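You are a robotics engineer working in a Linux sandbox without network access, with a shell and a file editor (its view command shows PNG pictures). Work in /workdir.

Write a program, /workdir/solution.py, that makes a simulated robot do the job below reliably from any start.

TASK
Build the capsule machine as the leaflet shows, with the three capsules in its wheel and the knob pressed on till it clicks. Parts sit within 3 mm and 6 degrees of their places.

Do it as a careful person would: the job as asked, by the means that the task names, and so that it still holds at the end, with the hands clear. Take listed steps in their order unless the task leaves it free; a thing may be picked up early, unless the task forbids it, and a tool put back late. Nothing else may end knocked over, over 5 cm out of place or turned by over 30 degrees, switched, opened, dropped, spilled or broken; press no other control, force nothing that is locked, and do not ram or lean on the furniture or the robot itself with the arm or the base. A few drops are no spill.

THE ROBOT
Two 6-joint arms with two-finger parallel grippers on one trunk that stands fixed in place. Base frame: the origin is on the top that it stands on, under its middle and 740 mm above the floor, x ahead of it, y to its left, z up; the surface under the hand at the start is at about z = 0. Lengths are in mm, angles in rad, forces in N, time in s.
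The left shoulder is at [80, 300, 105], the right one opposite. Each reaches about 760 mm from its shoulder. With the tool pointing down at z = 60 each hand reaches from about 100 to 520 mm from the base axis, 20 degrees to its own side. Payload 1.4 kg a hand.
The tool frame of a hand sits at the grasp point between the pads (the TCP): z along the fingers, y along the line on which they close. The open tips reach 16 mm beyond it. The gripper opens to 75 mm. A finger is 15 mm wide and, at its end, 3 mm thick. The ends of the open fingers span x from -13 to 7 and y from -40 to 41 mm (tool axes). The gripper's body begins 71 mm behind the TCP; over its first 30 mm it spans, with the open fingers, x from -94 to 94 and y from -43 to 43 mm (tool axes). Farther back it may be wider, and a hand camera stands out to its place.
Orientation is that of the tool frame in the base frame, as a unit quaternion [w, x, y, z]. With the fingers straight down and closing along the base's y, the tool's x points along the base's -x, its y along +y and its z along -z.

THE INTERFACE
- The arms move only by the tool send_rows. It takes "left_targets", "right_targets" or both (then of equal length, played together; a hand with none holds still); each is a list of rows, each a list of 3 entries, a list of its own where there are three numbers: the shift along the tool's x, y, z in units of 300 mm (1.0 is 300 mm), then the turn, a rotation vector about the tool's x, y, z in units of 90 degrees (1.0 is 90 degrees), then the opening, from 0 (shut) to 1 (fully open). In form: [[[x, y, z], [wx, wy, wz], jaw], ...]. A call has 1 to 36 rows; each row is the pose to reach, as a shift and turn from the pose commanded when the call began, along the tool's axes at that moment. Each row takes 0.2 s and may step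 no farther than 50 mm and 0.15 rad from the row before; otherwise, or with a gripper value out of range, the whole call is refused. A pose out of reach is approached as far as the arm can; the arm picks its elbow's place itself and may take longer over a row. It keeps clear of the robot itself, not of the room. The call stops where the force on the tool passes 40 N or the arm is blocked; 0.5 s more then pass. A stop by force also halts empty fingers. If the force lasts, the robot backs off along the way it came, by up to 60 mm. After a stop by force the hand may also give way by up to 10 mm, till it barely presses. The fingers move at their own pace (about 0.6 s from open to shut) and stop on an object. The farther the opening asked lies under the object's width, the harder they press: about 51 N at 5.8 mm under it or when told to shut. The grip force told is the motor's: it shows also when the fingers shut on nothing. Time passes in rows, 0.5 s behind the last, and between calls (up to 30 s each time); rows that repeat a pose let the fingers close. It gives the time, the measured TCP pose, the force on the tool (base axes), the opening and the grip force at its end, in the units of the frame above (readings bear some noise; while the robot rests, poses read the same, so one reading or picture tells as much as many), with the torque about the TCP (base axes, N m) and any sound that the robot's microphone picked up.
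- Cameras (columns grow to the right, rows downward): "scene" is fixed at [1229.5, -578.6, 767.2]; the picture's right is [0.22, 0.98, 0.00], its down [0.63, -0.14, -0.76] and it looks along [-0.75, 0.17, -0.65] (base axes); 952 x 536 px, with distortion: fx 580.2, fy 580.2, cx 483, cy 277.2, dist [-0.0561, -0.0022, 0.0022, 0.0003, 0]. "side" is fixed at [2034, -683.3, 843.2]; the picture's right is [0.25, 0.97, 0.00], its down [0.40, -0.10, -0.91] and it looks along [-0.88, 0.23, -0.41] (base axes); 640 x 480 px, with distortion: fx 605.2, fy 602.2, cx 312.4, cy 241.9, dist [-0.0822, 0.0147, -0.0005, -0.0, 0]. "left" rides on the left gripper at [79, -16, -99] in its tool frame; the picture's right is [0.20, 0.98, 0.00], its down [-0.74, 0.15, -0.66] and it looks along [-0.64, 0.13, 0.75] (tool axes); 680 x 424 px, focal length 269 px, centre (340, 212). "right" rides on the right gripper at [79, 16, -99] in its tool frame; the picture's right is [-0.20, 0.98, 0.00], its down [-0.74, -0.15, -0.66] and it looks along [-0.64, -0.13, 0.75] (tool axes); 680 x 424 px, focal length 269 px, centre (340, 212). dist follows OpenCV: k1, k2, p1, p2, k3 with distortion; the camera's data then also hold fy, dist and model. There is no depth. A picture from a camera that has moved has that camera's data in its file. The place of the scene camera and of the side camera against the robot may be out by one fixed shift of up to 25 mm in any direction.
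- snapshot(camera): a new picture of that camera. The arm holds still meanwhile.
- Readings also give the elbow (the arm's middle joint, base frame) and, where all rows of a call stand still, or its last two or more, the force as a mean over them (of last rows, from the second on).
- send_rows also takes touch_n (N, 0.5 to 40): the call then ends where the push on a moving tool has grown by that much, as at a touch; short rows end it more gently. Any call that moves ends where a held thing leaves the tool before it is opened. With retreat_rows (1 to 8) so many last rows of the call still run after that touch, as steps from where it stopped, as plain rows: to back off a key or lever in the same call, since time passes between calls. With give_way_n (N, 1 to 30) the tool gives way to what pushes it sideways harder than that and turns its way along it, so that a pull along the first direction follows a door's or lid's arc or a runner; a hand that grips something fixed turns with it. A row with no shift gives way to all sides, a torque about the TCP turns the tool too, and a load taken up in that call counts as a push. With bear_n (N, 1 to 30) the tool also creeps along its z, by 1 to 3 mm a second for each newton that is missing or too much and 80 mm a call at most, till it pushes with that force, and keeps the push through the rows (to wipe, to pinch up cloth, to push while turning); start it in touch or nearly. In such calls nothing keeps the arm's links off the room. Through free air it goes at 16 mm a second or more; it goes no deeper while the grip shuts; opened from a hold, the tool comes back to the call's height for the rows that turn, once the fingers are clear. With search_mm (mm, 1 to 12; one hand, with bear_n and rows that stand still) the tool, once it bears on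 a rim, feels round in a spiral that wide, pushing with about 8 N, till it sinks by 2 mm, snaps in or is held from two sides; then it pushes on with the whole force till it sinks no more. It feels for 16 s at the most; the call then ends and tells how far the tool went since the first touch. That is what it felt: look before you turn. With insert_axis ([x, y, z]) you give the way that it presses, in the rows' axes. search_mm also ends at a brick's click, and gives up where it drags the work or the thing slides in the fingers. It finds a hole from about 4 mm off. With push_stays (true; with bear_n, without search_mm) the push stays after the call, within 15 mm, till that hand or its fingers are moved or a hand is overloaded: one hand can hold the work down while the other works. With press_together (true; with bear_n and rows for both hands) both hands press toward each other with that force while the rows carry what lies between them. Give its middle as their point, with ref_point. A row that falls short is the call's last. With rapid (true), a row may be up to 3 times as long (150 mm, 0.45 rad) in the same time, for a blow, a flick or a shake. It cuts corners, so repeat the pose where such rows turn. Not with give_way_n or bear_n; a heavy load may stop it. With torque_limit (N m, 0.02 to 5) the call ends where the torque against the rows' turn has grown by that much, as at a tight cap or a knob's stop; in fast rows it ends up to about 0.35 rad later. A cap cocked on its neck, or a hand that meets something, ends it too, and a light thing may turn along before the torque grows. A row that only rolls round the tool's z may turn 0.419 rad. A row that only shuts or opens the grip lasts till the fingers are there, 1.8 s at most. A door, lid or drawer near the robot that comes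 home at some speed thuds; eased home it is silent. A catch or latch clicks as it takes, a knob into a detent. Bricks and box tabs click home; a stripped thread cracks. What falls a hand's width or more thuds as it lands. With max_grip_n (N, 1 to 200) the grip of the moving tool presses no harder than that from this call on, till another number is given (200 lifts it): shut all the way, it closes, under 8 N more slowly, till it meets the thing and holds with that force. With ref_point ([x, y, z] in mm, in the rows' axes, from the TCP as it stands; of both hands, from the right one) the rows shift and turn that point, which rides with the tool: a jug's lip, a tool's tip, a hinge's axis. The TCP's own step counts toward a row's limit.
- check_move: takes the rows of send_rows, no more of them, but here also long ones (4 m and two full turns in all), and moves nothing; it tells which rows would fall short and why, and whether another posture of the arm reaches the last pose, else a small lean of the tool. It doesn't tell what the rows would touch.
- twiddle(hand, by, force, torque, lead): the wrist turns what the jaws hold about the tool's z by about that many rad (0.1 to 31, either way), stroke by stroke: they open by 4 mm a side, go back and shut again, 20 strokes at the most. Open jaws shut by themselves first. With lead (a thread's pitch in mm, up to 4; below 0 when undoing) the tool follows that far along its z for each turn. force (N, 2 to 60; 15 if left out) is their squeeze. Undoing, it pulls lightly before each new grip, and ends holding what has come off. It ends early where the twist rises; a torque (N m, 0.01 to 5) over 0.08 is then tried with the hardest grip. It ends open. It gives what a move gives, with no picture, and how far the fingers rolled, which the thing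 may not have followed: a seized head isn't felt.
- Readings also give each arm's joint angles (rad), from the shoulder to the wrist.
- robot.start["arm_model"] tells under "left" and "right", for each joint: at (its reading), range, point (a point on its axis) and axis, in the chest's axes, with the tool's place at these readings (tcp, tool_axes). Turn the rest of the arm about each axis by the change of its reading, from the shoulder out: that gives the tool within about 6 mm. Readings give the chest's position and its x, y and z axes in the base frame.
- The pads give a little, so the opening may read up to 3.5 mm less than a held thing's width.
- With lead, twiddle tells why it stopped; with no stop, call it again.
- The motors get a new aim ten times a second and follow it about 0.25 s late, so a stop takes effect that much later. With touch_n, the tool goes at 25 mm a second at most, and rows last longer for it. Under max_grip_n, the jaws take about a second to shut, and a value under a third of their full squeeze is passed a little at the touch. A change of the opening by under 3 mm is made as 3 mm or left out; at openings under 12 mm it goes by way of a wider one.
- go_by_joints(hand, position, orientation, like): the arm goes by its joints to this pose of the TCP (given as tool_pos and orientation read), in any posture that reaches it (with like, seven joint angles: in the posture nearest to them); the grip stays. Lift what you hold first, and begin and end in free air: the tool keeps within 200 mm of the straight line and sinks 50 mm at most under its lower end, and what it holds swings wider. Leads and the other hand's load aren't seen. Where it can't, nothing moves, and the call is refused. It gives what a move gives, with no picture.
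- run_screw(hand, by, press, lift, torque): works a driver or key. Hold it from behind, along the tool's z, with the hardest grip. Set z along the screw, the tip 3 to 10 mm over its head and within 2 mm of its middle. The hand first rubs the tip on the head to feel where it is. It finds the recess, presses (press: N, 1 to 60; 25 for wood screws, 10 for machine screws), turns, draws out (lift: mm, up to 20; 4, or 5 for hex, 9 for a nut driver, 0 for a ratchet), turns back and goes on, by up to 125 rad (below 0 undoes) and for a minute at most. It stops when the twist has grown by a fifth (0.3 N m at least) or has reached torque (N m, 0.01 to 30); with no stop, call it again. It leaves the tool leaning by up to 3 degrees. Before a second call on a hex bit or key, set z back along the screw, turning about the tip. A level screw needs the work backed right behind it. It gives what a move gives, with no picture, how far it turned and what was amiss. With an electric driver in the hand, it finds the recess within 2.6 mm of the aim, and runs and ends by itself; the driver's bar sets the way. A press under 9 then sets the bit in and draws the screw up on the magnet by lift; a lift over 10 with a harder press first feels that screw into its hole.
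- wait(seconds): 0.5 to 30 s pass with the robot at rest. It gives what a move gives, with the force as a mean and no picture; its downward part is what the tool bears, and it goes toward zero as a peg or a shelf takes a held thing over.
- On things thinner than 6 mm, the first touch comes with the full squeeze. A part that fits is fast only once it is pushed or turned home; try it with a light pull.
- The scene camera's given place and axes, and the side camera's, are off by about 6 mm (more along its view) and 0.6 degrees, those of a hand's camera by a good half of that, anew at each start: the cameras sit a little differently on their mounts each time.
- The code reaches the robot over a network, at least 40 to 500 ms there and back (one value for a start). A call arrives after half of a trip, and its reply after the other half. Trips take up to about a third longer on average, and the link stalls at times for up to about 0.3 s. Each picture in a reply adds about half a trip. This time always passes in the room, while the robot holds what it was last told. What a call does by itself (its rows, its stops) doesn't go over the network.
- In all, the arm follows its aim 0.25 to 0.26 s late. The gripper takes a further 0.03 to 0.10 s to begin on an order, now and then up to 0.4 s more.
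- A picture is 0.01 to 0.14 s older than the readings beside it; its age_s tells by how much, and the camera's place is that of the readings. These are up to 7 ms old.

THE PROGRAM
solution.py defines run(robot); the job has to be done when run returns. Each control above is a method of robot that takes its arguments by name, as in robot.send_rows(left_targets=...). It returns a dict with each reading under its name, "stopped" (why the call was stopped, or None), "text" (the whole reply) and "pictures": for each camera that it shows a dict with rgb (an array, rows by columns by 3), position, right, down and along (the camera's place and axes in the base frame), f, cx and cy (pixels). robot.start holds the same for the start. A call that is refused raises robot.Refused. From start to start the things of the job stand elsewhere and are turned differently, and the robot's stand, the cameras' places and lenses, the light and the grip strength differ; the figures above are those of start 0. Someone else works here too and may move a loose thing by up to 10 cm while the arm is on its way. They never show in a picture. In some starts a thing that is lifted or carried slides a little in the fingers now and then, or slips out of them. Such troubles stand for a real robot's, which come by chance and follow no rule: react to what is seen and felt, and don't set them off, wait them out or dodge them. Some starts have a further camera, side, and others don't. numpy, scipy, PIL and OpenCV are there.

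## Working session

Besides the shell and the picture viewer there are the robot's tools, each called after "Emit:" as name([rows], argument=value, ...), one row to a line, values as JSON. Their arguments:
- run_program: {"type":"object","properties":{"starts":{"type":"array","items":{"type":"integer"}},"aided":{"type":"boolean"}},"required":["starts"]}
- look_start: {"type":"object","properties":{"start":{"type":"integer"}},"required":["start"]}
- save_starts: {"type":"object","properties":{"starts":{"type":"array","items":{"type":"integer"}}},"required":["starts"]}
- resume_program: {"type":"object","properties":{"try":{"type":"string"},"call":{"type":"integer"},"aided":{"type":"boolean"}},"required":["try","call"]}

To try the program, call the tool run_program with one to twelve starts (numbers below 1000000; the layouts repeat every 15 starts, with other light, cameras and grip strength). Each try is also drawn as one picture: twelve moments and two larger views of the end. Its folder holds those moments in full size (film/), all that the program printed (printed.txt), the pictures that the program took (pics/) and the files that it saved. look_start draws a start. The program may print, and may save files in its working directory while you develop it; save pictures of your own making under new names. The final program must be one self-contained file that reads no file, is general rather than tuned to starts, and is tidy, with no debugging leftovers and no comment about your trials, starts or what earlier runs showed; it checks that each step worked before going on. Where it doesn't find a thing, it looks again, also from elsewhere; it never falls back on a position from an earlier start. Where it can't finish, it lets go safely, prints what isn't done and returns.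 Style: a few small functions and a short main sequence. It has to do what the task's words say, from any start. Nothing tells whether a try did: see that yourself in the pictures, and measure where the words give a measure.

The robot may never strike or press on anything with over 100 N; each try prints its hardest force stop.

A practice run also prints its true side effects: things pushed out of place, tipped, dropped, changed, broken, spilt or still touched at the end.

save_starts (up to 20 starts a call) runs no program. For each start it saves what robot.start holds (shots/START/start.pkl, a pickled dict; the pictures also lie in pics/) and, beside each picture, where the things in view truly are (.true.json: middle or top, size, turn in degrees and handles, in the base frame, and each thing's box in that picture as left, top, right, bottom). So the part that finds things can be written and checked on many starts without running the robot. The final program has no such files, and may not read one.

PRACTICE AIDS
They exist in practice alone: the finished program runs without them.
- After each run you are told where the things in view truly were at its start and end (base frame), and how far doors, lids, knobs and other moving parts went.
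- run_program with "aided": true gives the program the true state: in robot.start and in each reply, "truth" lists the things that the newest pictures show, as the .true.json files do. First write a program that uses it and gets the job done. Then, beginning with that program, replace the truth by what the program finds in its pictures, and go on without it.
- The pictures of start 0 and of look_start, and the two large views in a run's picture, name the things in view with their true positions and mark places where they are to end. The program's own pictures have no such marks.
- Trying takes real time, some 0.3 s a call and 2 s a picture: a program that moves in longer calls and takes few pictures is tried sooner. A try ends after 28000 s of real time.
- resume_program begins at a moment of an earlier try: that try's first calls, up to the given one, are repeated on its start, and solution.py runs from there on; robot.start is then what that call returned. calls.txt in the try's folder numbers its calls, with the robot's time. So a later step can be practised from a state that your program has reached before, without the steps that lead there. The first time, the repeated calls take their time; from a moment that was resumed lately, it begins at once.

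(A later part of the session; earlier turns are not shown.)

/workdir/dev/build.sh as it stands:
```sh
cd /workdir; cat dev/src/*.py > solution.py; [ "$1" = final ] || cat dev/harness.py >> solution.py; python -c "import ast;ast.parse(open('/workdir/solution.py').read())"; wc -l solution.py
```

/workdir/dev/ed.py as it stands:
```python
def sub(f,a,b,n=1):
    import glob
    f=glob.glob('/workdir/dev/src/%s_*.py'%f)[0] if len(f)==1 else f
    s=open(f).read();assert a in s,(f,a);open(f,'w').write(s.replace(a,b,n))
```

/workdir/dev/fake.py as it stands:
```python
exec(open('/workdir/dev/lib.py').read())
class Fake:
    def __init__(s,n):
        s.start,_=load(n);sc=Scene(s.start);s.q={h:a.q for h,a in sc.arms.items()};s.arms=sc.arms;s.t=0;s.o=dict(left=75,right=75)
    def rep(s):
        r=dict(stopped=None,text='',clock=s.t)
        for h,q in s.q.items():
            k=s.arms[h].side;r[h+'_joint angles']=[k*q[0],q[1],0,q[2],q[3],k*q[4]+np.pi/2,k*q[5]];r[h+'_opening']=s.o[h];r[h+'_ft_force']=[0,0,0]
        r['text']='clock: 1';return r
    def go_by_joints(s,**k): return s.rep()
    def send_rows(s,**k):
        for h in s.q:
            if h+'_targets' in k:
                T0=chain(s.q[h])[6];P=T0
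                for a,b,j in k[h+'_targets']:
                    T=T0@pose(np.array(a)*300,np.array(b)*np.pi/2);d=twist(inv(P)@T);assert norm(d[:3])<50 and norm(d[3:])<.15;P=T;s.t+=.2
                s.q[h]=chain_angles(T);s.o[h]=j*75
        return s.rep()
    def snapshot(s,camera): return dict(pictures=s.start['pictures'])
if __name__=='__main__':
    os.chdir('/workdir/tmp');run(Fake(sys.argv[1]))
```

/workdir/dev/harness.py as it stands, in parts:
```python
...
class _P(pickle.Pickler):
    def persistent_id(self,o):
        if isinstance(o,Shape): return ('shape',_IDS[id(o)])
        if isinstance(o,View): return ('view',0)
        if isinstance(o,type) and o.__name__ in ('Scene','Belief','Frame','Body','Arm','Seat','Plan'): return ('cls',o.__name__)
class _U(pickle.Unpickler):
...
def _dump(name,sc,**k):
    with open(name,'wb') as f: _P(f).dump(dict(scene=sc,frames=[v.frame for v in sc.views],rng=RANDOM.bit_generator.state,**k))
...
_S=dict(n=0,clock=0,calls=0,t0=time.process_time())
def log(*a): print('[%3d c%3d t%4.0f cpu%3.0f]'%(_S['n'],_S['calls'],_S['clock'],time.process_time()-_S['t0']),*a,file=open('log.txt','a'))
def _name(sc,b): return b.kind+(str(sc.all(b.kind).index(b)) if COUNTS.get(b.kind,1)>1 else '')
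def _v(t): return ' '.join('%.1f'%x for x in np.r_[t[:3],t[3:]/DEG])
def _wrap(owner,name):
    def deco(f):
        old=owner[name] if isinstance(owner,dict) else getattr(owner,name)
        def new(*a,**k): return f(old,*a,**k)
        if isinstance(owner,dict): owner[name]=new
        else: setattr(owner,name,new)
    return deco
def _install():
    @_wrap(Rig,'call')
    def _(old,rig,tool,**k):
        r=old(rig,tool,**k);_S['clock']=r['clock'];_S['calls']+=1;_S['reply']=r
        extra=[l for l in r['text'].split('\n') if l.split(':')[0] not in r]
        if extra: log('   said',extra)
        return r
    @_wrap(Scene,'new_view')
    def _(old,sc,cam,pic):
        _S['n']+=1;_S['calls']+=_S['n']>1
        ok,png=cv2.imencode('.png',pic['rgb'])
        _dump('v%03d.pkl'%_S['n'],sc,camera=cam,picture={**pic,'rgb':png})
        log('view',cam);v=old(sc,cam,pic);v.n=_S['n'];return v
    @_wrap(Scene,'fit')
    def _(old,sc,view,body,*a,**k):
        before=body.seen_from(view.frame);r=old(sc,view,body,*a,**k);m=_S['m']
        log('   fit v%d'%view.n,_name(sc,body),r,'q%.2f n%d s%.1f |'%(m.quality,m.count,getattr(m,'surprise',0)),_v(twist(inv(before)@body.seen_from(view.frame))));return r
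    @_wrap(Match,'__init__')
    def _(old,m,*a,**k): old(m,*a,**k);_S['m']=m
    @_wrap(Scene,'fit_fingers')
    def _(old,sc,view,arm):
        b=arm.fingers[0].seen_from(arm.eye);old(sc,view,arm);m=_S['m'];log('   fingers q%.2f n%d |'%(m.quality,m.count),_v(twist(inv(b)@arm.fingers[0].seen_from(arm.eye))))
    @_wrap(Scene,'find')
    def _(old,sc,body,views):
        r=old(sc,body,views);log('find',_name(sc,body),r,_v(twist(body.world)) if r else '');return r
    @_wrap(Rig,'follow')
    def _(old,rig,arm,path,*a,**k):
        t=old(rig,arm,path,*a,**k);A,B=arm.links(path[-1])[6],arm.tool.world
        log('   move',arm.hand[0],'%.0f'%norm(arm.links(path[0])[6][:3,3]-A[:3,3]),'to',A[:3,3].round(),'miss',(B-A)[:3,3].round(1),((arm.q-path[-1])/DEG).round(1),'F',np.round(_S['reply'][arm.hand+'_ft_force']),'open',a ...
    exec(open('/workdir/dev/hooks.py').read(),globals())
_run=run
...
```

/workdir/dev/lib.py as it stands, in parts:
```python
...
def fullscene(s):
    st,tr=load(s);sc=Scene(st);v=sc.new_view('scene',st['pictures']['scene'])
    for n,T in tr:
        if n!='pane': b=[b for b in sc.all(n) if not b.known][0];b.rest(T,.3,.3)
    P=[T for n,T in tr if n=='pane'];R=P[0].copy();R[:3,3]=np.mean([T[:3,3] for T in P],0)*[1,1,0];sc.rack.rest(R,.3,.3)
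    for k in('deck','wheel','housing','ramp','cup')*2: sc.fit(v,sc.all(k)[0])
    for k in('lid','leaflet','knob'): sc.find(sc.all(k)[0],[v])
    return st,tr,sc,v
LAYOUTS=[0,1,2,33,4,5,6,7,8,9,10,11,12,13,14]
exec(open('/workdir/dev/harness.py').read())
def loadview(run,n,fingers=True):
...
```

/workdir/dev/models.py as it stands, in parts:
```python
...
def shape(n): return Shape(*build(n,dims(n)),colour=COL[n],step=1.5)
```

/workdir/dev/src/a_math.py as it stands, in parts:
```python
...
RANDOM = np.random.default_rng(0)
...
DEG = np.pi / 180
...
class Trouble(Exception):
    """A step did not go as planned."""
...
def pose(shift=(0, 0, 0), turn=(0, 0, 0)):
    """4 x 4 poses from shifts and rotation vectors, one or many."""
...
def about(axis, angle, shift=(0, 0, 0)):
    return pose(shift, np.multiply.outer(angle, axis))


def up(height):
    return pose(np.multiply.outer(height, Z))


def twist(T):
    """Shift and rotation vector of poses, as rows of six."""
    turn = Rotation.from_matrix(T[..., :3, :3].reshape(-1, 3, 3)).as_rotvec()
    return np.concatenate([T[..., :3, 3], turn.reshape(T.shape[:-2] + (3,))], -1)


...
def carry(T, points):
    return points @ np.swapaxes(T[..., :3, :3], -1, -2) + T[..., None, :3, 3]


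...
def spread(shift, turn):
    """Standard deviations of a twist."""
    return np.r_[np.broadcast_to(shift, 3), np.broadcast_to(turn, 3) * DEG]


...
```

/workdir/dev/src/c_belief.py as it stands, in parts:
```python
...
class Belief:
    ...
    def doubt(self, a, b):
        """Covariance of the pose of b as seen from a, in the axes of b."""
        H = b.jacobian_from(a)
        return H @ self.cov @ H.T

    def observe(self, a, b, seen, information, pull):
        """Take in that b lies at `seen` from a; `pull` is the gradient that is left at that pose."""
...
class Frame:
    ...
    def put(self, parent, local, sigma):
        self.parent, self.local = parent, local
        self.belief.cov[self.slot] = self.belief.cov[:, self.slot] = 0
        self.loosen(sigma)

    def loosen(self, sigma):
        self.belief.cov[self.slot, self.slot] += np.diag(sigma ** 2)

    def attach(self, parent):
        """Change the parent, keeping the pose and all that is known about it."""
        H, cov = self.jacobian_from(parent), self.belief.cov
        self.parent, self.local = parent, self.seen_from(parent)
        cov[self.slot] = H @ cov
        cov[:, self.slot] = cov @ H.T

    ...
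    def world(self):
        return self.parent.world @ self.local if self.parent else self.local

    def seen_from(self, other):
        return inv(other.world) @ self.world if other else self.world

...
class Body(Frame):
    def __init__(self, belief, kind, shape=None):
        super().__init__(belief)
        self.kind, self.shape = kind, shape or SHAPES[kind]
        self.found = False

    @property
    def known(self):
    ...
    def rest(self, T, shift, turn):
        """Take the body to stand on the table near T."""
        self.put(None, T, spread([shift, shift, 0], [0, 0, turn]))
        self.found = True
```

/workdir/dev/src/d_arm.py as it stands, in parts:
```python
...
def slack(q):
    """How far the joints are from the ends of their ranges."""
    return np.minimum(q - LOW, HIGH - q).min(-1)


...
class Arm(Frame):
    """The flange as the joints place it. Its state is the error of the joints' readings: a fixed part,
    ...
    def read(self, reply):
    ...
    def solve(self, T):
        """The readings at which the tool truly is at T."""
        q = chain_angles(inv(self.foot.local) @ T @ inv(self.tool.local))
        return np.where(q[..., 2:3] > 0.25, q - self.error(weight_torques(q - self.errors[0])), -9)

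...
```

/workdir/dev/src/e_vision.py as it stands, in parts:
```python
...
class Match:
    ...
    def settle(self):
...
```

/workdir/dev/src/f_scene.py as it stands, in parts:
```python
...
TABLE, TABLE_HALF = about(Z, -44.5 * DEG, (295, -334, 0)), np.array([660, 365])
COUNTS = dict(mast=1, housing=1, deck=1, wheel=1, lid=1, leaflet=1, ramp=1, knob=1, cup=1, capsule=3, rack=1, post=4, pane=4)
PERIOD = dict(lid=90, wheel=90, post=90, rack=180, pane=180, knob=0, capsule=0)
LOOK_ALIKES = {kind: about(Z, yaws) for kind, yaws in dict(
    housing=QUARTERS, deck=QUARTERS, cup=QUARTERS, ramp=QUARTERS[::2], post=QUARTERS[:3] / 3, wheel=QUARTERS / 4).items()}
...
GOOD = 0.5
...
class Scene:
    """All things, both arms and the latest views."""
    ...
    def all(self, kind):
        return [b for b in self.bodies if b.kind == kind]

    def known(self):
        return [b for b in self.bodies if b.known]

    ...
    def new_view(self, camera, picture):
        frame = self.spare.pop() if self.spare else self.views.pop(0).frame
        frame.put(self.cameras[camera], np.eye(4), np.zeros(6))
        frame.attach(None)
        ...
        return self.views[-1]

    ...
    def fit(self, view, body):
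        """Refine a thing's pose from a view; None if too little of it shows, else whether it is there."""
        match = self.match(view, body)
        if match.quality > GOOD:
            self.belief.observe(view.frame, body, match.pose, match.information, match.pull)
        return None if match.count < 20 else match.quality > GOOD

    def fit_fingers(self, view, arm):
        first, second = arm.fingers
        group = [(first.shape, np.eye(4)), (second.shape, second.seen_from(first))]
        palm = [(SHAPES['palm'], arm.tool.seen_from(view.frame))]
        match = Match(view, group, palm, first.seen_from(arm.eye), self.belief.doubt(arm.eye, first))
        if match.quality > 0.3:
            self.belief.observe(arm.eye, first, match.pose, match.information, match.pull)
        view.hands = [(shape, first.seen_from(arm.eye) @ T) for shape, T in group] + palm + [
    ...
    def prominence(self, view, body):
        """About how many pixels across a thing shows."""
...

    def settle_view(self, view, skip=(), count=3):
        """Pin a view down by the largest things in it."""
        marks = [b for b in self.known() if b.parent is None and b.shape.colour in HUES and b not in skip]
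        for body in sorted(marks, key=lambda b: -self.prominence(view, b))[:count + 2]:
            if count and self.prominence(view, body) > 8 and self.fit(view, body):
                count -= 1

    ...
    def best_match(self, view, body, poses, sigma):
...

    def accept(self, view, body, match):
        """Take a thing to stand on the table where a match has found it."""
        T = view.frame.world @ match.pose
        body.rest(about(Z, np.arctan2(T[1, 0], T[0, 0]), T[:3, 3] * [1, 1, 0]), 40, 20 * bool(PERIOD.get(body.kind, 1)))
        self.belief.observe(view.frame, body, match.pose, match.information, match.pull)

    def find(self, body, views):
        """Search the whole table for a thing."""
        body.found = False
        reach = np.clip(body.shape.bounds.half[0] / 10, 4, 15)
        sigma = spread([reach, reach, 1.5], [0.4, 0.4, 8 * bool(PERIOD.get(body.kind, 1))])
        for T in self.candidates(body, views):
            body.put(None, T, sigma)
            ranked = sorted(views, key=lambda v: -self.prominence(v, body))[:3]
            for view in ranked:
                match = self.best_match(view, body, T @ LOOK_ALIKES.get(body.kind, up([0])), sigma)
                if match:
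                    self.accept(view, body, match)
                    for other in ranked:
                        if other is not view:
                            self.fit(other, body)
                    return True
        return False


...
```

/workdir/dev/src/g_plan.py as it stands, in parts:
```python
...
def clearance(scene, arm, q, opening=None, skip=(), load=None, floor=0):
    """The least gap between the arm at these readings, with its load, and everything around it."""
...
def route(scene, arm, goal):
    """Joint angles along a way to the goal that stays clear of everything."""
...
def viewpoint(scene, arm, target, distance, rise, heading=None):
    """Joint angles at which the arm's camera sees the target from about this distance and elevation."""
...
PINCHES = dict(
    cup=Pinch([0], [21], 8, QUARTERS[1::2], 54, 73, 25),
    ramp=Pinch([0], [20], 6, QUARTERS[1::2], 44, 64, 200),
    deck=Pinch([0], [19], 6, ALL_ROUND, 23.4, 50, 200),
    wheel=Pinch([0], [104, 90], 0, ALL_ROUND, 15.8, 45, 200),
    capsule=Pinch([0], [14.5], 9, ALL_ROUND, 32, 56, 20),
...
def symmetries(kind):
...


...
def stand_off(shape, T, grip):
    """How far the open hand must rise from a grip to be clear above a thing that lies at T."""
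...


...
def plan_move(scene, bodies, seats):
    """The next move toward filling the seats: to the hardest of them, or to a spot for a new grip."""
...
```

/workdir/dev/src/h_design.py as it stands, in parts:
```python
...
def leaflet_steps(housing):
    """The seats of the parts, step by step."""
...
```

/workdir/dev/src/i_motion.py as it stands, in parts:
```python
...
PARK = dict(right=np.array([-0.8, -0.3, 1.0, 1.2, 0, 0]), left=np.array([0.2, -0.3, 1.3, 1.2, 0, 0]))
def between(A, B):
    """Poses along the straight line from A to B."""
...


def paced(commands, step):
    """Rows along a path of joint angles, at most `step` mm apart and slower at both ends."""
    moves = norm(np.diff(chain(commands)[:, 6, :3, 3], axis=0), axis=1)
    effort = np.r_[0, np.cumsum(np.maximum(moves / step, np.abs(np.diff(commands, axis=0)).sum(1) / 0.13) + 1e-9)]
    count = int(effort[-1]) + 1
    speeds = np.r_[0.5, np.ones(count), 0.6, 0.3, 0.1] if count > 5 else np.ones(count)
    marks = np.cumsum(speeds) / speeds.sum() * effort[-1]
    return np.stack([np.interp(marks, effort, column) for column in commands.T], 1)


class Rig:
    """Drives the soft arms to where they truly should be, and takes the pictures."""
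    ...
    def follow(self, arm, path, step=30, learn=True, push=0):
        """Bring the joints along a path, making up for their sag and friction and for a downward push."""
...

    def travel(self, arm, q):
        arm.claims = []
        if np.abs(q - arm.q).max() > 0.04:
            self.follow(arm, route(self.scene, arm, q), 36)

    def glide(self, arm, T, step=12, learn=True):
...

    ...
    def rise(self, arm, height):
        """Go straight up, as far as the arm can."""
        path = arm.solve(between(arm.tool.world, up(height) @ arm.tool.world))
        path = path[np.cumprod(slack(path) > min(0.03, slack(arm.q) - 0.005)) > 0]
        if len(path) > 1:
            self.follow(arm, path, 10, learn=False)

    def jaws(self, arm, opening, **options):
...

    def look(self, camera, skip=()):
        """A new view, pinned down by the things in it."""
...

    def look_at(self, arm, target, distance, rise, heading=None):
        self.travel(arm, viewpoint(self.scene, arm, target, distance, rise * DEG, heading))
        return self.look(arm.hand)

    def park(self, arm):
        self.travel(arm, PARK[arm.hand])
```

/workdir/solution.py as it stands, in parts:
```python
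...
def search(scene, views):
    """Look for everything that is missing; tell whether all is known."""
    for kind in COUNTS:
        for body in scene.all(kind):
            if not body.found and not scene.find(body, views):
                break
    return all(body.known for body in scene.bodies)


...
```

```bash
cd /workdir; python - <<'E'
exec(open('dev/ed.py').read())
sub('f','''        match = self.match(view, body)
        if match.quality > GOOD:
            self.belief.observe(view.frame, body, match.pose, match.information, match.pull)
        return None if match.count < 20 else match.quality > GOOD
''','''        match = self.match(view, body)
        if match.count >= 20 and (match.quality < 0.62 or match.surprise > 4.5):
            shift = spread(5, 6) if body.parent else spread([8, 8, 0], [0, 0, 6])
            shift[5] *= bool(PERIOD.get(body.kind, 1))
            again = self.match(view, body, doubt=self.belief.doubt(view.frame, body) + np.diag(shift ** 2))
            if again.count > 0.7 * match.count and again.score > max(match.score + 0.08, 0.62):
                body.loosen(shift)
                match = again
        if match.quality > GOOD:
            self.belief.observe(view.frame, body, match.pose, match.information, match.pull)
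        return None if match.count < 20 else match.quality > GOOD
''')
sub('f','''            for view in ranked:
                match = self.best_match(view, body, T @ LOOK_ALIKES.get(body.kind, up([0])), sigma)
                if match:
                    self.accept(view, body, match)
                    for other in ranked:
                        if other is not view:
                            self.fit(other, body)
                    return True
        return False
''','''            alikes = T @ LOOK_ALIKES.get(body.kind, up([0]))
            matches = [m for m in (self.best_match(view, body, alikes, sigma) for view in ranked) if m]
            if sum(m.score for m in matches) > 0.64 + 0.1 * len(matches[1:]):
                best = max(matches, key=lambda m: m.score + 0.1 * np.log(self.prominence(m.view, body) + 1))
                self.accept(body, best)
                for match in matches:
                    if match is not best:
                        self.fit(match.view, body)
                return True
        return False

    def follow_up(self, view, body):
        """Make sure that a loose thing is where it was, else look for it in this view."""
        if self.fit(view, body) is False:
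            last = body.world
            if not self.find(body, [view]):
                body.rest(last, 3, 3 * bool(PERIOD.get(body.kind, 1)))
''')
sub('f','''    def accept(self, view, body, match):
        """Take a thing to stand on the table where a match has found it."""
        T = view.frame.world @ match.pose
        body.rest(about(Z, np.arctan2(T[1, 0], T[0, 0]), T[:3, 3] * [1, 1, 0]), 40, 20 * bool(PERIOD.get(body.kind, 1)))
        self.belief.observe(view.frame, body, match.pose, match.information, match.pull)
''','''    def accept(self, body, match):
        """Take a thing to stand on the table where a match has found it."""
        body.rest(match.view.frame.world @ match.pose, 40, 20)
        self.belief.observe(match.view.frame, body, match.pose, match.information, match.pull)
''')
sub('f',"body.rest(last, 3, 3 * bool(PERIOD.get(body.kind, 1)))","body.rest(last, 3, 3)")
sub('f',"""            shift = spread(5, 6) if body.parent else spread([8, 8, 0], [0, 0, 6])
            shift[5] *= bool(PERIOD.get(body.kind, 1))
""","""            shift = body.free * (spread(5, 6) if body.parent else spread([8, 8, 0], [0, 0, 6]))
""")
sub('f',"spread([reach, reach, 1.5], [0.4, 0.4, 8 * bool(PERIOD.get(body.kind, 1))])","body.free * spread([reach, reach, 1.5], [0.4, 0.4, 8])")
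sub('c','''        self.found = False

''','''        self.found, self.seat = False, None
        self.free = np.array([1] * 3 + [kind != 'capsule'] * 2 + [kind not in ('capsule', 'knob')])

''')
sub('c','''        self.put(None, T, spread([shift, shift, 0], [0, 0, turn]))
''','''        upright = about(Z, np.arctan2(T[1, 0], T[0, 0]), T[:3, 3] * [1, 1, 0])
        self.put(None, upright, self.free * spread([shift, shift, 0], [0, 0, turn]))
''')
sub('f',"def settle_view(self, view, skip=(), count=3):","def settle_view(self, view, skip=(), count=2):")
sub('i','''    def travel(self, arm, q):
        arm.claims = []
        if np.abs(q - arm.q).max() > 0.04:
            self.follow(arm, route(self.scene, arm, q), 36)
''','''    def travel(self, arm, q, insist=True):
        """Go to a posture by a clear way; the other arm makes room if it must."""
        arm.claims = []
        if np.abs(q - arm.q).max() > 0.02:
            try:
                path = route(self.scene, arm, q)
            except Trouble:
                if not insist:
                    raise
                self.park(self.scene.other(arm))
                path = route(self.scene, arm, q)
            self.follow(arm, path, 36)

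    def approach(self, arm, T, height):
        """Go to a pose above T, as high as asked or as can be, and keep the space down to T free."""
        scene, other = self.scene, self.scene.other(arm)
        column = reachable(arm.solve(between(T, up(height) @ T)), 0.03)
        if len(column) < 2:
            raise Trouble(f'out of reach for the {arm.hand} arm')
        ends = column[[0, -1]]
        other.claims = []
        if (clearance(scene, arm, ends, load=arm.held) < np.minimum(
                clearance(scene, arm, ends, skip=[other], load=arm.held), 12)).any():
            self.park(other)
        self.travel(arm, ends[1])
        arm.claims = list(ends)
''')
sub('i','''        path = arm.solve(between(arm.tool.world, up(height) @ arm.tool.world))
        path = path[np.cumprod(slack(path) > min(0.03, slack(arm.q) - 0.005)) > 0]
''','''        path = reachable(arm.solve(between(arm.tool.world, up(height) @ arm.tool.world)), min(0.03, slack(arm.q) - 0.005))
''')
sub('i','''def paced(''','''def reachable(path, margin):
    """The first stretch of a path, as far as the joints keep within their ranges."""
    return path[np.cumprod(slack(path) > margin) > 0]


def paced(''')
sub('i','''    def look_at(self, arm, target, distance, rise, heading=None):
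        self.travel(arm, viewpoint(self.scene, arm, target, distance, rise * DEG, heading))
        return self.look(arm.hand)

    def park(self, arm):
        self.travel(arm, PARK[arm.hand])
''','''    def sees(self, camera, body):
        return self.scene.fit(self.look(camera, [body]), body)

    def aim(self, arm, target, distance, rise, heading=None):
        """Bring an arm's camera to bear on a point; give its name, or the fixed camera's if it cannot be done."""
        try:
            path = route(self.scene, arm, viewpoint(self.scene, arm, target, distance, rise * DEG, heading))
        except Trouble:
            return 'scene'
        arm.claims = []
        self.follow(arm, path, 36)
        return arm.hand

    def park(self, arm):
        self.travel(arm, PARK[arm.hand], insist=False)
''')
E
cat > dev/src/j_steps.py <<'E'


# ---------------------------------------------------------------- finding

LOOKOUTS = [('right', 330, 130), ('right', 0, 150), ('right', -300, 30), ('left', -300, 200), ('left', -330, 40),
            ('left', -90, 220)]


def search(scene, views):
    """Look for everything that is missing; tell whether all is known."""
    for kind in COUNTS:
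        for body in scene.all(kind):
            if not body.found and not scene.find(body, views):
                break
    return all(body.known for body in scene.bodies)


def look_round(rig, at_least):
    """Look at the table from one place after another till every thing is found."""
    scene = rig.scene
    views = [rig.look('scene')]
    for k, (hand, x, y) in enumerate(LOOKOUTS * 3):
        if k >= at_least and search(scene, views[-7:]):
            return
        arm, again = scene.arms[hand], k >= len(LOOKOUTS)
        target = carry(TABLE, np.array([x, y, 30]) + again * RANDOM.uniform(-70, 70, 3) * [1, 1, 0])[0]
        rig.park(scene.other(arm))
        views.append(rig.look(rig.aim(arm, target, 380, 70, RANDOM.uniform(0, 7) if again else None)))
    if not search(scene, views[-7:]):
        raise Trouble('not found: ' + ', '.join(b.kind for b in scene.bodies if not b.found))


def survey(rig):
    scene = rig.scene
    view = scene.new_view('scene', rig.robot.start['pictures']['scene'])
    for kind in ('housing', 'deck', 'wheel', 'lid', 'leaflet'):
        scene.find(scene.all(kind)[0], [view])
    look_round(rig, len(LOOKOUTS))


# ---------------------------------------------------------------- taking and placing

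def grasp(rig, arm, body, grip):
    """Shut the fingers on a thing; the pads centre it and square it."""
    pinch = PINCHES[body.kind]
    rig.jaws(arm, 0, max_grip_n=pinch.force)
    if not -5 < arm.opening - pinch.width < 2.5:
        rig.jaws(arm, pinch.opening)
        raise Trouble(f'no grip on the {body.kind}')
    body.attach(arm.tool)
    body.loosen(body.free * spread(1, 1.5))
    arm.held, body.seat = body, None
    across, pad = grip[:3, 1], carry(grip, pinch.pad * Z)[0]
    rows = np.array([np.r_[across, np.cross(pad, across)] / 0.5, np.r_[0, 0, 0, np.cross(Z, across)] / DEG,
                     np.r_[0, 0, 0, Z] / DEG * (len(pinch.yaws) <= 4)])
    rig.scene.belief.observe(arm.tool, body, inv(grip), rows.T @ rows, np.zeros(6))


def pick(rig, arm, body, grip):
    """Come down on a thing under the hand's own camera, take it and lift it."""
    planned, height = body.world, stand_off(body.shape, body.world, grip)
    rig.jaws(arm, PINCHES[body.kind].opening)
    rig.approach(arm, planned @ grip, height)
    for level in (height - 14, min(height / 3, 14), 0):
        if not rig.sees(arm.hand, body):
            body.found = False
            raise Trouble(f'the {body.kind} is not where it was')
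        if norm(twist(inv(planned) @ body.world) / spread(14, 12)) > 1:
            raise Trouble(f'the {body.kind} has moved')
        rig.settle(arm, up(level) @ body.world @ grip, 1.5 if level else 0.9)
    rig.sees(arm.hand, body)
    rig.settle(arm, body.world @ grip, 1.2)
    grasp(rig, arm, body, grip)
    rig.rise(arm, 45)
    body.loosen(body.free * spread(0.7, 1))
    rig.sees(arm.hand, body)


class Placing:
    """A held thing on its way down to a seat, watched by two cameras."""

    def __init__(self, rig, arm, seat, goal):
        self.rig, self.arm, self.body, self.seat, self.goal = rig, arm, arm.held, seat, goal
        self.drop = goal[2, 3] - seat.place[2, 3]
        self.mouth, self.cameras = seat.entry - self.drop, [arm.hand]

    def tool(self, height, aside=(0, 0)):
        """The pose of the tool that holds the thing this far above its goal."""
        return self.seat.frame.world @ self.goal @ pose((*aside, height)) @ inv(self.body.local)

    def offset(self):
        return twist(inv(self.goal) @ self.body.seen_from(self.seat.frame))

    def miss(self):
        """How far the thing's foot is from lying straight above its goal."""
        off, width = self.offset(), self.body.shape.bounds.half[0]
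        return norm(off * [1, 1, 0, 20, 20, width * self.body.free[5]])

    def watch(self):
        self.body.loosen(self.body.free * spread(0.3, 0.4))
        if not any([self.rig.sees(camera, self.body) for camera in self.cameras]):
            raise Trouble(f'the {self.body.kind} does not show in the hand')

    def hover(self):
        rig, scene = self.rig, self.rig.scene
        rig.approach(self.arm, self.tool(0), self.mouth + 16)
        if self.seat.frame is not scene.table:
            target = carry(self.seat.frame.world @ self.seat.place, 0.7 * self.seat.entry * Z)[0]
            steep = self.body.kind in ('ramp', 'capsule')
            self.cameras.append(rig.aim(scene.other(self.arm), target, 210, 50 if steep else 25))
        self.body.loosen(self.body.free * spread(1, 1.5))

    def align(self, aside=(0, 0)):
        for _ in range(4):
            self.watch()
            good = self.miss() < 1.2 and self.offset()[2] < self.mouth + 7
            self.rig.settle(self.arm, self.tool(self.mouth + 4, aside))
            if good:
                break

    def sink(self, aside=(0, 0)):
        """Go down in steps; give the height that is left where it goes no farther."""
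        height = self.offset()[2]
        while True:
            aim = max(height - (8 if height > self.mouth - 8 else 14), -3)
            self.rig.glide(self.arm, self.tool(aim, aside), 5, learn=False)
            before, height = height, self.offset()[2]
            if aim <= -3 or before - height < 2:
                return height

    def insert(self):
        for aside in [(0, 0), (0, 0), (1.2, 0), (-1.2, 0), (0, 1.2), (0, -1.2)]:
            self.align(aside)
            self.sink(aside)
            self.watch()
            if self.offset()[2] < 1.8:
                return
            self.rig.rise(self.arm, self.mouth + 6 - self.offset()[2])
        raise Trouble(f'the {self.body.kind} does not go in')

    def release(self):
        rig, arm, body, seat = self.rig, self.arm, self.body, self.seat
        rig.glide(arm, self.tool(self.offset()[2]), 5, learn=False)
        rig.jaws(arm, PINCHES[body.kind].width + 11)
        arm.held, resting = None, up(-self.drop) @ self.goal
        if seat.frame is rig.scene.table:
            body.rest(body.world, 2, 2)
        else:
            body.put(seat.frame, resting, body.free * spread(2 + self.drop / 8, 2.5))
        rig.rise(arm, body.shape.height + 25 - (arm.tool.seen_from(body))[2, 3])
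        if not any([rig.sees(camera, body) for camera in self.cameras]):
            body.found = False
            raise Trouble(f'the {body.kind} is not where it was put')
        if seat.frame is rig.scene.housing:
            if not seated(body, seat):
                raise Trouble(f'the {body.kind} does not sit in its place')
            body.seat = seat


def seated(body, seat):
    off = twist(inv(seat.place @ symmetries(body.kind)) @ body.local)
    lateral = 12 if body.kind == 'capsule' else 2.6
    return ((norm(off[:, :2], axis=1) < lateral) & (np.abs(off[:, 2]) < 2.5)
            & (norm((off * body.free)[:, 3:], axis=1) < 5 * DEG)).any()


def place(rig, arm, seat, goal):
    placing = Placing(rig, arm, seat, goal)
    placing.hover()
    placing.insert()
    placing.release()
E
cat > dev/src/k_run.py <<'E'


# ---------------------------------------------------------------- the job

def take_stock(rig):
    """Check in the fixed camera that the loose things are where they were; find what is missing."""
    scene = rig.scene
    view = rig.look('scene')
    for body in scene.known():
        if body.parent is None and body.kind in PINCHES and body.kind != 'post':
            scene.follow_up(view, body)
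    if not all(body.known for body in scene.bodies):
        look_round(rig, 0)


def recover(rig):
    """Lift both hands clear after a mishap, and note what they have lost."""
    for arm in rig.scene.arms.values():
        if arm.held and arm.opening < PINCHES[arm.held.kind].width - 5:
            arm.held.found, arm.held = False, None
        rig.rise(arm, 40)


def advance(rig, seats):
    """One move toward filling the seats."""
    scene = rig.scene
    take_stock(rig)
    plan = plan_move(scene, [b for b in scene.all(seats[0].kind) if not b.seat], seats)
    if not plan.arm.held:
        pick(rig, plan.arm, plan.body, plan.grip)
    place(rig, plan.arm, plan.seat, plan.goal)


def build(rig, steps):
    mishaps = 0
    for seats in steps:
        while empty := [s for s in seats if not any(b.seat is s for b in rig.scene.bodies)]:
            try:
                advance(rig, empty)
            except Trouble:
                mishaps += 1
                if mishaps > 2:
                    raise
                recover(rig)


def run(robot):
    rig = Rig(robot)
    survey(rig)
    build(rig, leaflet_steps(rig.scene.housing))
E
python - <<'E'
exec(open('/workdir/dev/ed.py').read())
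f='/workdir/dev/harness.py'
sub(f,"""    exec(open('/workdir/dev/hooks.py')""","""    @_wrap(Trouble,'__init__')
    def _(old,t,*a): old(t,*a);log('TROUBLE',*a)
    @_wrap(globals(),'plan_move')
    def _(old,sc,bodies,seats):
        p=old(sc,bodies,seats);log('PLAN',_name(sc,p.body),p.arm.hand,'merit %.0f'%p.merit,'tilt %.0f'%(np.arccos(-p.grip[2,2])/DEG),'grip',p.grip[:3,3].round(),'to',getattr(p.seat.frame,'kind','table'),_v(twist(p.goal)));return p
    @_wrap(globals(),'advance')
    def _(old,rig,seats):
        _dump('c%03d.pkl'%_S['calls'],rig.scene,S={k:_S[k] for k in('n','calls','clock')});log('ADVANCE',seats[0].kind);return old(rig,seats)
    @_wrap(globals(),'grasp')
    def _(old,rig,arm,body,grip):
        a=twist(inv(grip)@arm.tool.seen_from(body));old(rig,arm,body,grip);log('GRASP off',_v(a),'->',_v(twist(inv(grip)@inv(body.local))),'open',arm.opening,_S['reply'][arm.hand+'_finger_force'])
    for nm in ('watch','sink','release'):
        @_wrap(Placing,nm)
        def _(old,p,*a,nm=nm):
            try: return old(p,*a)
            finally: log(' '+nm.upper(),p.body.kind,_v(p.offset()),'| mouth %.0f'%p.mouth)
    exec(open('/workdir/dev/hooks.py')""")
sub(f,"o.__name__ in ('Scene','Belief','Frame','Body','Arm','Seat','Plan')","o.__name__ in ('Scene','Belief','Frame','Body','Arm','Seat','Plan','Pinch')")
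E
cat > dev/hooks.py <<'E'
@_wrap(Placing,'hover')
def _(old,p):
    rig,arm=p.rig,p.arm;sc=rig.scene
    if p.body.kind in('ramp','wheel') and p.seat.frame is sc.housing and not _S.get(p.body.kind):
        _S[p.body.kind]=1
        rig.approach(arm,p.tool(0),170)
        for rise in (-35,-50):
            cam=rig.aim(sc.other(arm),p.body.world[:3,3],130,rise);log('UNDER',cam);rig.sees(cam,p.body)
    old(p)
@_wrap(globals(),'build')
def _(old,rig,steps):
    sc=rig.scene;L=sc.all('leaflet')[0];arm=sc.arms['right'];rig.park(sc.arms['left'])
    for x in (-100,60):
        cam=rig.aim(arm,carry(L.world,np.array([x,100,175]))[0],130,35,np.arctan2(-L.world[1,1],-L.world[0,1])+np.pi);log('LEAFLET',cam);rig.look(cam)
    old(rig,steps[:4])
E
bash dev/build.sh; timeout 200 python dev/fake.py 0; tail -30 tmp/log.txt
```

```text
1668 solution.py
[ 17 c 40 t  59 cpu 31]    fit v17 lid True q0.85 n294 s0.4 | -0.0 0.0 -0.0 0.0 -0.0 -0.0
[ 17 c 40 t  59 cpu 32] find cup True 448.5 -83.5 0.0 0.0 0.0 178.4
[ 17 c 40 t  59 cpu 32] PLAN cup right merit 44 tilt 8 grip [ 0.  1. 29.] to housing 0.0 -107.0 4.0 0.0 0.0 0.0
[ 17 c 42 t  60 cpu 32]    move r 46 to [448. -85.  56.] miss [0.6 3.2 5.6] [ 0.2 -0.8  0.  -0.3 -0.4 -0.5] F [0 0 0] open 73.0
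[ 18 c 43 t  60 cpu 32] view right
[ 18 c 43 t  60 cpu 32]    fingers q0.49 n185 | 0.2 0.0 -0.2 0.0 -0.0 -0.0
[ 18 c 43 t  60 cpu 32]    fit v18 knob False q0.05 n82 s1.2 | 0.0 0.0 0.0 0.0 0.0 -0.0
[ 18 c 43 t  60 cpu 32]    fit v18 ramp False q0.18 n41 s1.8 | -0.0 0.0 0.0 -0.0 0.0 0.0
[ 18 c 43 t  60 cpu 32]    fit v18 cup False q0.02 n240 s1.1 | 0.0 0.0 -0.0 -0.0 0.0 0.0
[ 18 c 43 t  60 cpu 32] TROUBLE the cup is not where it was
[ 18 c 43 t  60 cpu 32] Traceback (most recent call last):
  File "<string>", line 79, in run
  File "/workdir/dev/src/k_run.py", line 50, in run
    build(rig, leaflet_steps(rig.scene.housing))
    ~~~~~^^^^^^^^^^^^^^^^^^^^^^^^^^^^^^^^^^^^^^^
  File "<string>", line 26, in new
  File "<string>", line 15, in _
  File "/workdir/dev/src/k_run.py", line 39, in build
    advance(rig, empty)
    ~~~~~~~^^^^^^^^^^^^
  File "<string>", line 26, in new
  File "<string>", line 66, in _
  File "/workdir/dev/src/k_run.py", line 30, in advance
    pick(rig, plan.arm, plan.body, plan.grip)
    ~~~~^^^^^^^^^^^^^^^^^^^^^^^^^^^^^^^^^^^^^
  File "/workdir/dev/src/j_steps.py", line 67, in pick
    raise Trouble(f'the {body.kind} is not where it was')
Trouble: the cup is not where it was

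[ 18 c 43 t  60 cpu 32] END rss 255
```

```bash
cd /workdir; cat > dev/blind.py <<'E'
exec(open('/workdir/dev/fake.py').read().split("if __name__")[0])
n=sys.argv[1];os.makedirs('/workdir/tmp/b'+n,exist_ok=True);os.chdir('/workdir/tmp/b'+n);open('log.txt','w')
st,tr,sc,v=fullscene(n);F=Fake(n)
_install()
rig=Rig(F);rig.scene=sc;sc.views=[]
Arm.friction=lambda s,q:np.zeros(6)
Rig.look=lambda s,c,skip=():None
Rig.sees=lambda s,c,b:True
Scene.follow_up=lambda s,v,b:None
Scene.fit=lambda s,v,b:True
def _dump(*a,**k): pass
_rep=F.rep
def rep():
    r=_rep()
    for h in F.q:
        r[h+'_finger_force']=0
        if F.o[h]<1: r[h+'_opening']=PINCHES[_S['kind']].width
    return r
F.rep=rep
@_wrap(globals(),'grasp')
def _(old,rig,arm,body,grip): _S['kind']=body.kind;old(rig,arm,body,grip)
@_wrap(Placing,'sink')
def _(old,p,*a):
    old(p,*a);p.rig.glide(p.arm,p.tool(0))
exec(open('/workdir/dev/blind_hooks.py').read())
try: blind_run(rig)
except Exception: log(traceback.format_exc())
log('END',[b.kind for b in sc.bodies if b.kind in PINCHES and not b.seat])
E
cat > dev/blind_hooks.py <<'E'
def blind_run(rig):
    steps=leaflet_steps(rig.scene.housing);build(rig,steps[:4]+steps[5:])
E
cp dev/hooks.py dev/hooks_keep.py; sed -i "s#exec(open('/workdir/dev/hooks.py').read(),globals())#'Fake' in globals() or exec(open('/workdir/dev/hooks.py').read(),globals())#" dev/harness.py
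timeout 500 python dev/blind.py 0; grep -v "move\|WATCH\|SINK\|ADVANCE\|GRASP" tmp/b0/log.txt | cut -c1-170 | tail -50
```

```text
[  0 c  0 t   0 cpu  1] PLAN cup right merit 42 tilt 8 grip [ 0.  1. 29.] to housing 0.0 -107.0 4.0 0.0 0.0 0.0
[  0 c 21 t  25 cpu  2]  RELEASE cup -0.0 -0.0 0.0 0.0 0.0 -0.0 | mouth 7
[  0 c 21 t  25 cpu  2] PLAN ramp right merit 34 tilt 24 grip [ 0.  2. 25.] to housing 0.0 -45.0 7.0 0.0 0.0 0.0
[  0 c 43 t  66 cpu  3]  RELEASE ramp 0.0 -0.0 0.0 0.0 0.0 -0.0 | mouth 9
[  0 c 43 t  66 cpu  3] PLAN deck right merit 53 tilt 8 grip [ 1.  1. 25.] to housing 0.0 0.0 69.5 0.0 0.0 0.0
[  0 c 64 t  88 cpu  4]  RELEASE deck 0.0 -0.0 0.0 0.0 0.0 -0.0 | mouth 38
[  0 c 64 t  88 cpu  4] PLAN wheel right merit 49 tilt 64 grip [  0.   0. 104.] to housing 0.0 0.0 75.5 0.0 0.0 180.0
[  0 c 83 t 108 cpu  4]  RELEASE wheel -0.0 0.0 0.0 0.0 0.0 -0.0 | mouth 22
[  0 c 83 t 108 cpu  5] PLAN post3 right merit 52 tilt 24 grip [ 0.  0. 66.] to housing -68.0 -68.0 75.5 0.0 0.0 0.0
[  0 c106 t 142 cpu  5]  RELEASE post -0.0 -0.0 0.0 0.0 0.0 -0.0 | mouth 32
[  0 c106 t 142 cpu  6] PLAN post2 right merit 52 tilt 24 grip [ 0.  0. 66.] to housing -68.0 68.0 75.5 0.0 0.0 180.0
[  0 c126 t 171 cpu  7]  RELEASE post 0.0 -0.0 0.0 0.0 0.0 -0.0 | mouth 32
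[  0 c126 t 171 cpu  7] PLAN post1 right merit 52 tilt 24 grip [ 0.  0. 66.] to housing 68.0 68.0 75.5 -0.0 -0.0 -90.0
[  0 c149 t 205 cpu  8]  RELEASE post -0.0 0.0 0.0 0.0 0.0 -0.0 | mouth 32
[  0 c149 t 205 cpu  8] PLAN post0 right merit 52 tilt 16 grip [ 0.  0. 66.] to housing 68.0 -68.0 75.5 -0.0 -0.0 -90.0
[  0 c171 t 237 cpu  8]  RELEASE post 0.0 -0.0 0.0 0.0 0.0 -0.0 | mouth 32
[  0 c171 t 237 cpu 10] PLAN pane2 right merit 37 tilt 32 grip [ 0.  0. 42.] to housing 0.0 -68.0 89.5 0.0 0.0 0.0
[  0 c197 t 275 cpu 11]  RELEASE pane -0.0 0.0 -14.0 0.0 0.0 -0.0 | mouth 70
[  0 c197 t 275 cpu 12] PLAN pane1 right merit 44 tilt 32 grip [-20.   0.  66.] to housing 0.0 68.0 75.5 0.0 0.0 0.0
[  0 c221 t 300 cpu 13]  RELEASE pane -0.0 0.0 0.0 0.0 0.0 -0.0 | mouth 84
[  0 c221 t 300 cpu 13] PLAN pane3 right merit 45 tilt 32 grip [ 0.  0. 54.] to housing -68.0 0.0 75.5 0.0 0.0 90.0
[  0 c249 t 344 cpu 14]  RELEASE pane 0.0 0.0 0.0 0.0 0.0 -0.0 | mouth 84
[  0 c249 t 344 cpu 14] PLAN pane0 right merit 45 tilt 24 grip [-20.   0.  54.] to housing 68.0 0.0 75.5 0.0 0.0 90.0
[  0 c276 t 384 cpu 15]  RELEASE pane -0.0 0.0 0.0 0.0 0.0 -0.0 | mouth 84
[  0 c276 t 384 cpu 15] PLAN lid right merit 49 tilt 40 grip [-5.  3. 22.] to housing 0.0 0.0 159.5 -0.0 -0.0 -90.0
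[  0 c296 t 407 cpu 16]  RELEASE lid 0.0 0.0 0.0 0.0 0.0 -0.0 | mouth 34
[  0 c296 t 407 cpu 16] PLAN knob right merit 47 tilt 24 grip [-1. -3. 20.] to housing 0.0 0.0 176.5 0.0 0.0 165.0
[  0 c318 t 439 cpu 17]  RELEASE knob -0.0 0.0 0.0 0.0 0.0 -0.0 | mouth 17
[  0 c318 t 439 cpu 17] END ['capsule', 'capsule', 'capsule']
```

```bash
cd /workdir; bash dev/build.sh
```

```text
1668 solution.py
```

Emit:
run_program(starts=[0,6,9])

```text
start 0: the program ran to its end; ended at 474 s after 204 calls; force stops 0; side effects: caps ramp is still touched; picture: runs/010_start0/film.png
truly, at the start (base frame, mm): machine housing middle [387.0, -268.0, 54.0], turned 128.0 degrees; capsule ramp middle [225.0, 69.0, 20.0], turned 54.0 degrees; catch cup middle [462.0, -70.0, 14.0], turned 179.0 degrees; deck plate middle [480.0, -472.0, 14.0], turned 147.0 degrees; dosing wheel middle [656.0, -582.0, 59.0], turned -69.0 degrees; prize capsule middle [792.0, -395.0, 15.0], turned -92.0 degrees; prize capsule middle [710.0, -485.0, 15.0], turned -36.0 degrees; prize capsule middle [793.0, -553.0, 15.0], turned 169.0 degrees; grooved post middle [133.0, -150.0, 47.0], turned 100.0 degrees; window pane middle [337.0, -57.0, 52.0], turned 134.0 degrees; grooved post middle [141.0, 37.0, 47.0], turned 122.0 degrees; window pane middle [301.0, -92.0, 52.0], turned 134.0 degrees; grooved post middle [62.0, -103.0, 47.0], turned 127.0 degrees; window pane middle [266.0, -127.0, 52.0], turned 134.0 degrees; grooved post middle [216.0, -16.0, 47.0], turned 140.0 degrees; window pane middle [230.0, -161.0, 52.0], turned 134.0 degrees
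truly, at the end (base frame, mm): machine housing middle [387.0, -268.0, 54.0], turned 128.0 degrees; capsule ramp middle [399.0, -259.0, 30.0], turned 128.0 degrees; catch cup middle [448.0, -220.0, 20.0], turned 127.0 degrees; deck plate middle [499.0, -464.0, 14.0], turned 142.0 degrees; dosing wheel middle [656.0, -582.0, 59.0], turned -69.0 degrees; prize capsule middle [792.0, -395.0, 15.0], turned -92.0 degrees; prize capsule middle [710.0, -485.0, 15.0], turned -36.0 degrees; prize capsule middle [793.0, -553.0, 15.0], turned 169.0 degrees; grooved post middle [133.0, -150.0, 47.0], turned 100.0 degrees; window pane middle [337.0, -57.0, 52.0], turned 134.0 degrees; grooved post middle [141.0, 37.0, 47.0], turned 122.0 degrees; window pane middle [301.0, -92.0, 52.0], turned 134.0 degrees; grooved post middle [62.0, -103.0, 47.0], turned 127.0 degrees; window pane middle [266.0, -127.0, 52.0], turned 134.0 degrees; grooved post middle [216.0, -16.0, 47.0], turned 140.0 degrees; window pane middle [230.0, -161.0, 52.0], turned 134.0 degrees

start 6: the program ran to its end; ended at 700 s after 543 calls; force stops 0; side effects: caps deck is still touched; picture: runs/010_start6/film.png
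truly, at the start (base frame, mm): machine housing middle [408.0, -230.0, 54.0], turned 140.0 degrees; capsule ramp middle [340.0, -41.0, 20.0], turned 151.0 degrees; catch cup middle [207.0, 82.0, 14.0], turned -138.0 degrees; deck plate middle [502.0, -441.0, 14.0], turned 133.0 degrees; dosing wheel middle [648.0, -659.0, 59.0], turned -91.0 degrees; prize capsule middle [729.0, -432.0, 15.0], turned 101.0 degrees; prize capsule middle [463.0, -568.0, 15.0], turned -141.0 degrees; prize capsule middle [549.0, -587.0, 15.0], turned -113.0 degrees; grooved post middle [261.0, -22.0, 47.0], turned 143.0 degrees; window pane middle [253.0, -92.0, 52.0], turned 140.0 degrees; grooved post middle [90.0, 13.0, 47.0], turned 133.0 degrees; window pane middle [221.0, -130.0, 52.0], turned 140.0 degrees; grooved post middle [35.0, -149.0, 47.0], turned 141.0 degrees; window pane middle [188.0, -169.0, 52.0], turned 140.0 degrees; grooved post middle [135.0, 46.0, 47.0], turned 120.0 degrees; window pane middle [156.0, -207.0, 52.0], turned 140.0 degrees
truly, at the end (base frame, mm): machine housing middle [408.0, -230.0, 54.0], turned 140.0 degrees; capsule ramp middle [417.0, -220.0, 30.0], turned 140.0 degrees; catch cup middle [458.0, -172.0, 20.0], turned 140.0 degrees; deck plate middle [389.0, -253.0, 128.0], turned 140.0 degrees; dosing wheel middle [648.0, -659.0, 59.0], turned -91.0 degrees; prize capsule middle [729.0, -432.0, 15.0], turned 101.0 degrees; prize capsule middle [463.0, -568.0, 15.0], turned -141.0 degrees; prize capsule middle [549.0, -587.0, 15.0], turned -113.0 degrees; grooved post middle [261.0, -22.0, 47.0], turned 143.0 degrees; window pane middle [253.0, -92.0, 52.0], turned 140.0 degrees; grooved post middle [90.0, 13.0, 47.0], turned 133.0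 degrees; window pane middle [221.0, -130.0, 52.0], turned 140.0 degrees; grooved post middle [35.0, -149.0, 47.0], turned 141.0 degrees; window pane middle [188.0, -169.0, 52.0], turned 140.0 degrees; grooved post middle [135.0, 46.0, 47.0], turned 120.0 degrees; window pane middle [156.0, -207.0, 52.0], turned 140.0 degrees

start 9: the program ran to its end; ended at 245 s after 87 calls; force stops 0; side effects: caps cup is still touched; picture: runs/010_start9/film.png
truly, at the start (base frame, mm): machine housing middle [308.0, -291.0, 54.0], turned 133.0 degrees; capsule ramp middle [329.0, 29.0, 20.0], turned 14.0 degrees; catch cup middle [455.0, -191.0, 14.0], turned -124.0 degrees; deck plate middle [456.0, -400.0, 14.0], turned 137.0 degrees; dosing wheel middle [666.0, -578.0, 59.0], turned 111.0 degrees; prize capsule middle [650.0, -411.0, 15.0], turned 9.0 degrees; prize capsule middle [727.0, -478.0, 15.0], turned -17.0 degrees; prize capsule middle [758.0, -414.0, 15.0], turned -176.0 degrees; grooved post middle [130.0, -20.0, 47.0], turned 104.0 degrees; window pane middle [263.0, -73.0, 52.0], turned 130.0 degrees; grooved post middle [170.0, 80.0, 47.0], turned 129.0 degrees; window pane middle [224.0, -105.0, 52.0], turned 130.0 degrees; grooved post middle [17.0, -81.0, 47.0], turned 162.0 degrees; window pane middle [186.0, -137.0, 52.0], turned 130.0 degrees; grooved post middle [99.0, 34.0, 47.0], turned 136.0 degrees; window pane middle [148.0, -169.0, 52.0], turned 130.0 degrees
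truly, at the end (base frame, mm): machine housing middle [308.0, -291.0, 54.0], turned 133.0 degrees; capsule ramp middle [329.0, 29.0, 20.0], turned 14.0 degrees; catch cup middle [-60.0, -141.0, 562.0], turned 103.0 degrees; deck plate middle [456.0, -400.0, 14.0], turned 137.0 degrees; dosing wheel middle [666.0, -578.0, 59.0], turned 111.0 degrees; prize capsule middle [650.0, -411.0, 15.0], turned 9.0 degrees; prize capsule middle [727.0, -478.0, 15.0], turned -17.0 degrees; prize capsule middle [758.0, -414.0, 15.0], turned -176.0 degrees; grooved post middle [130.0, -20.0, 47.0], turned 104.0 degrees; window pane middle [263.0, -73.0, 52.0], turned 130.0 degrees; grooved post middle [170.0, 80.0, 47.0], turned 129.0 degrees; window pane middle [224.0, -105.0, 52.0], turned 130.0 degrees; grooved post middle [17.0, -81.0, 47.0], turned 162.0 degrees; window pane middle [186.0, -137.0, 52.0], turned 130.0 degrees; grooved post middle [99.0, 34.0, 47.0], turned 136.0 degrees; window pane middle [148.0, -169.0, 52.0], turned 130.0 degrees
```

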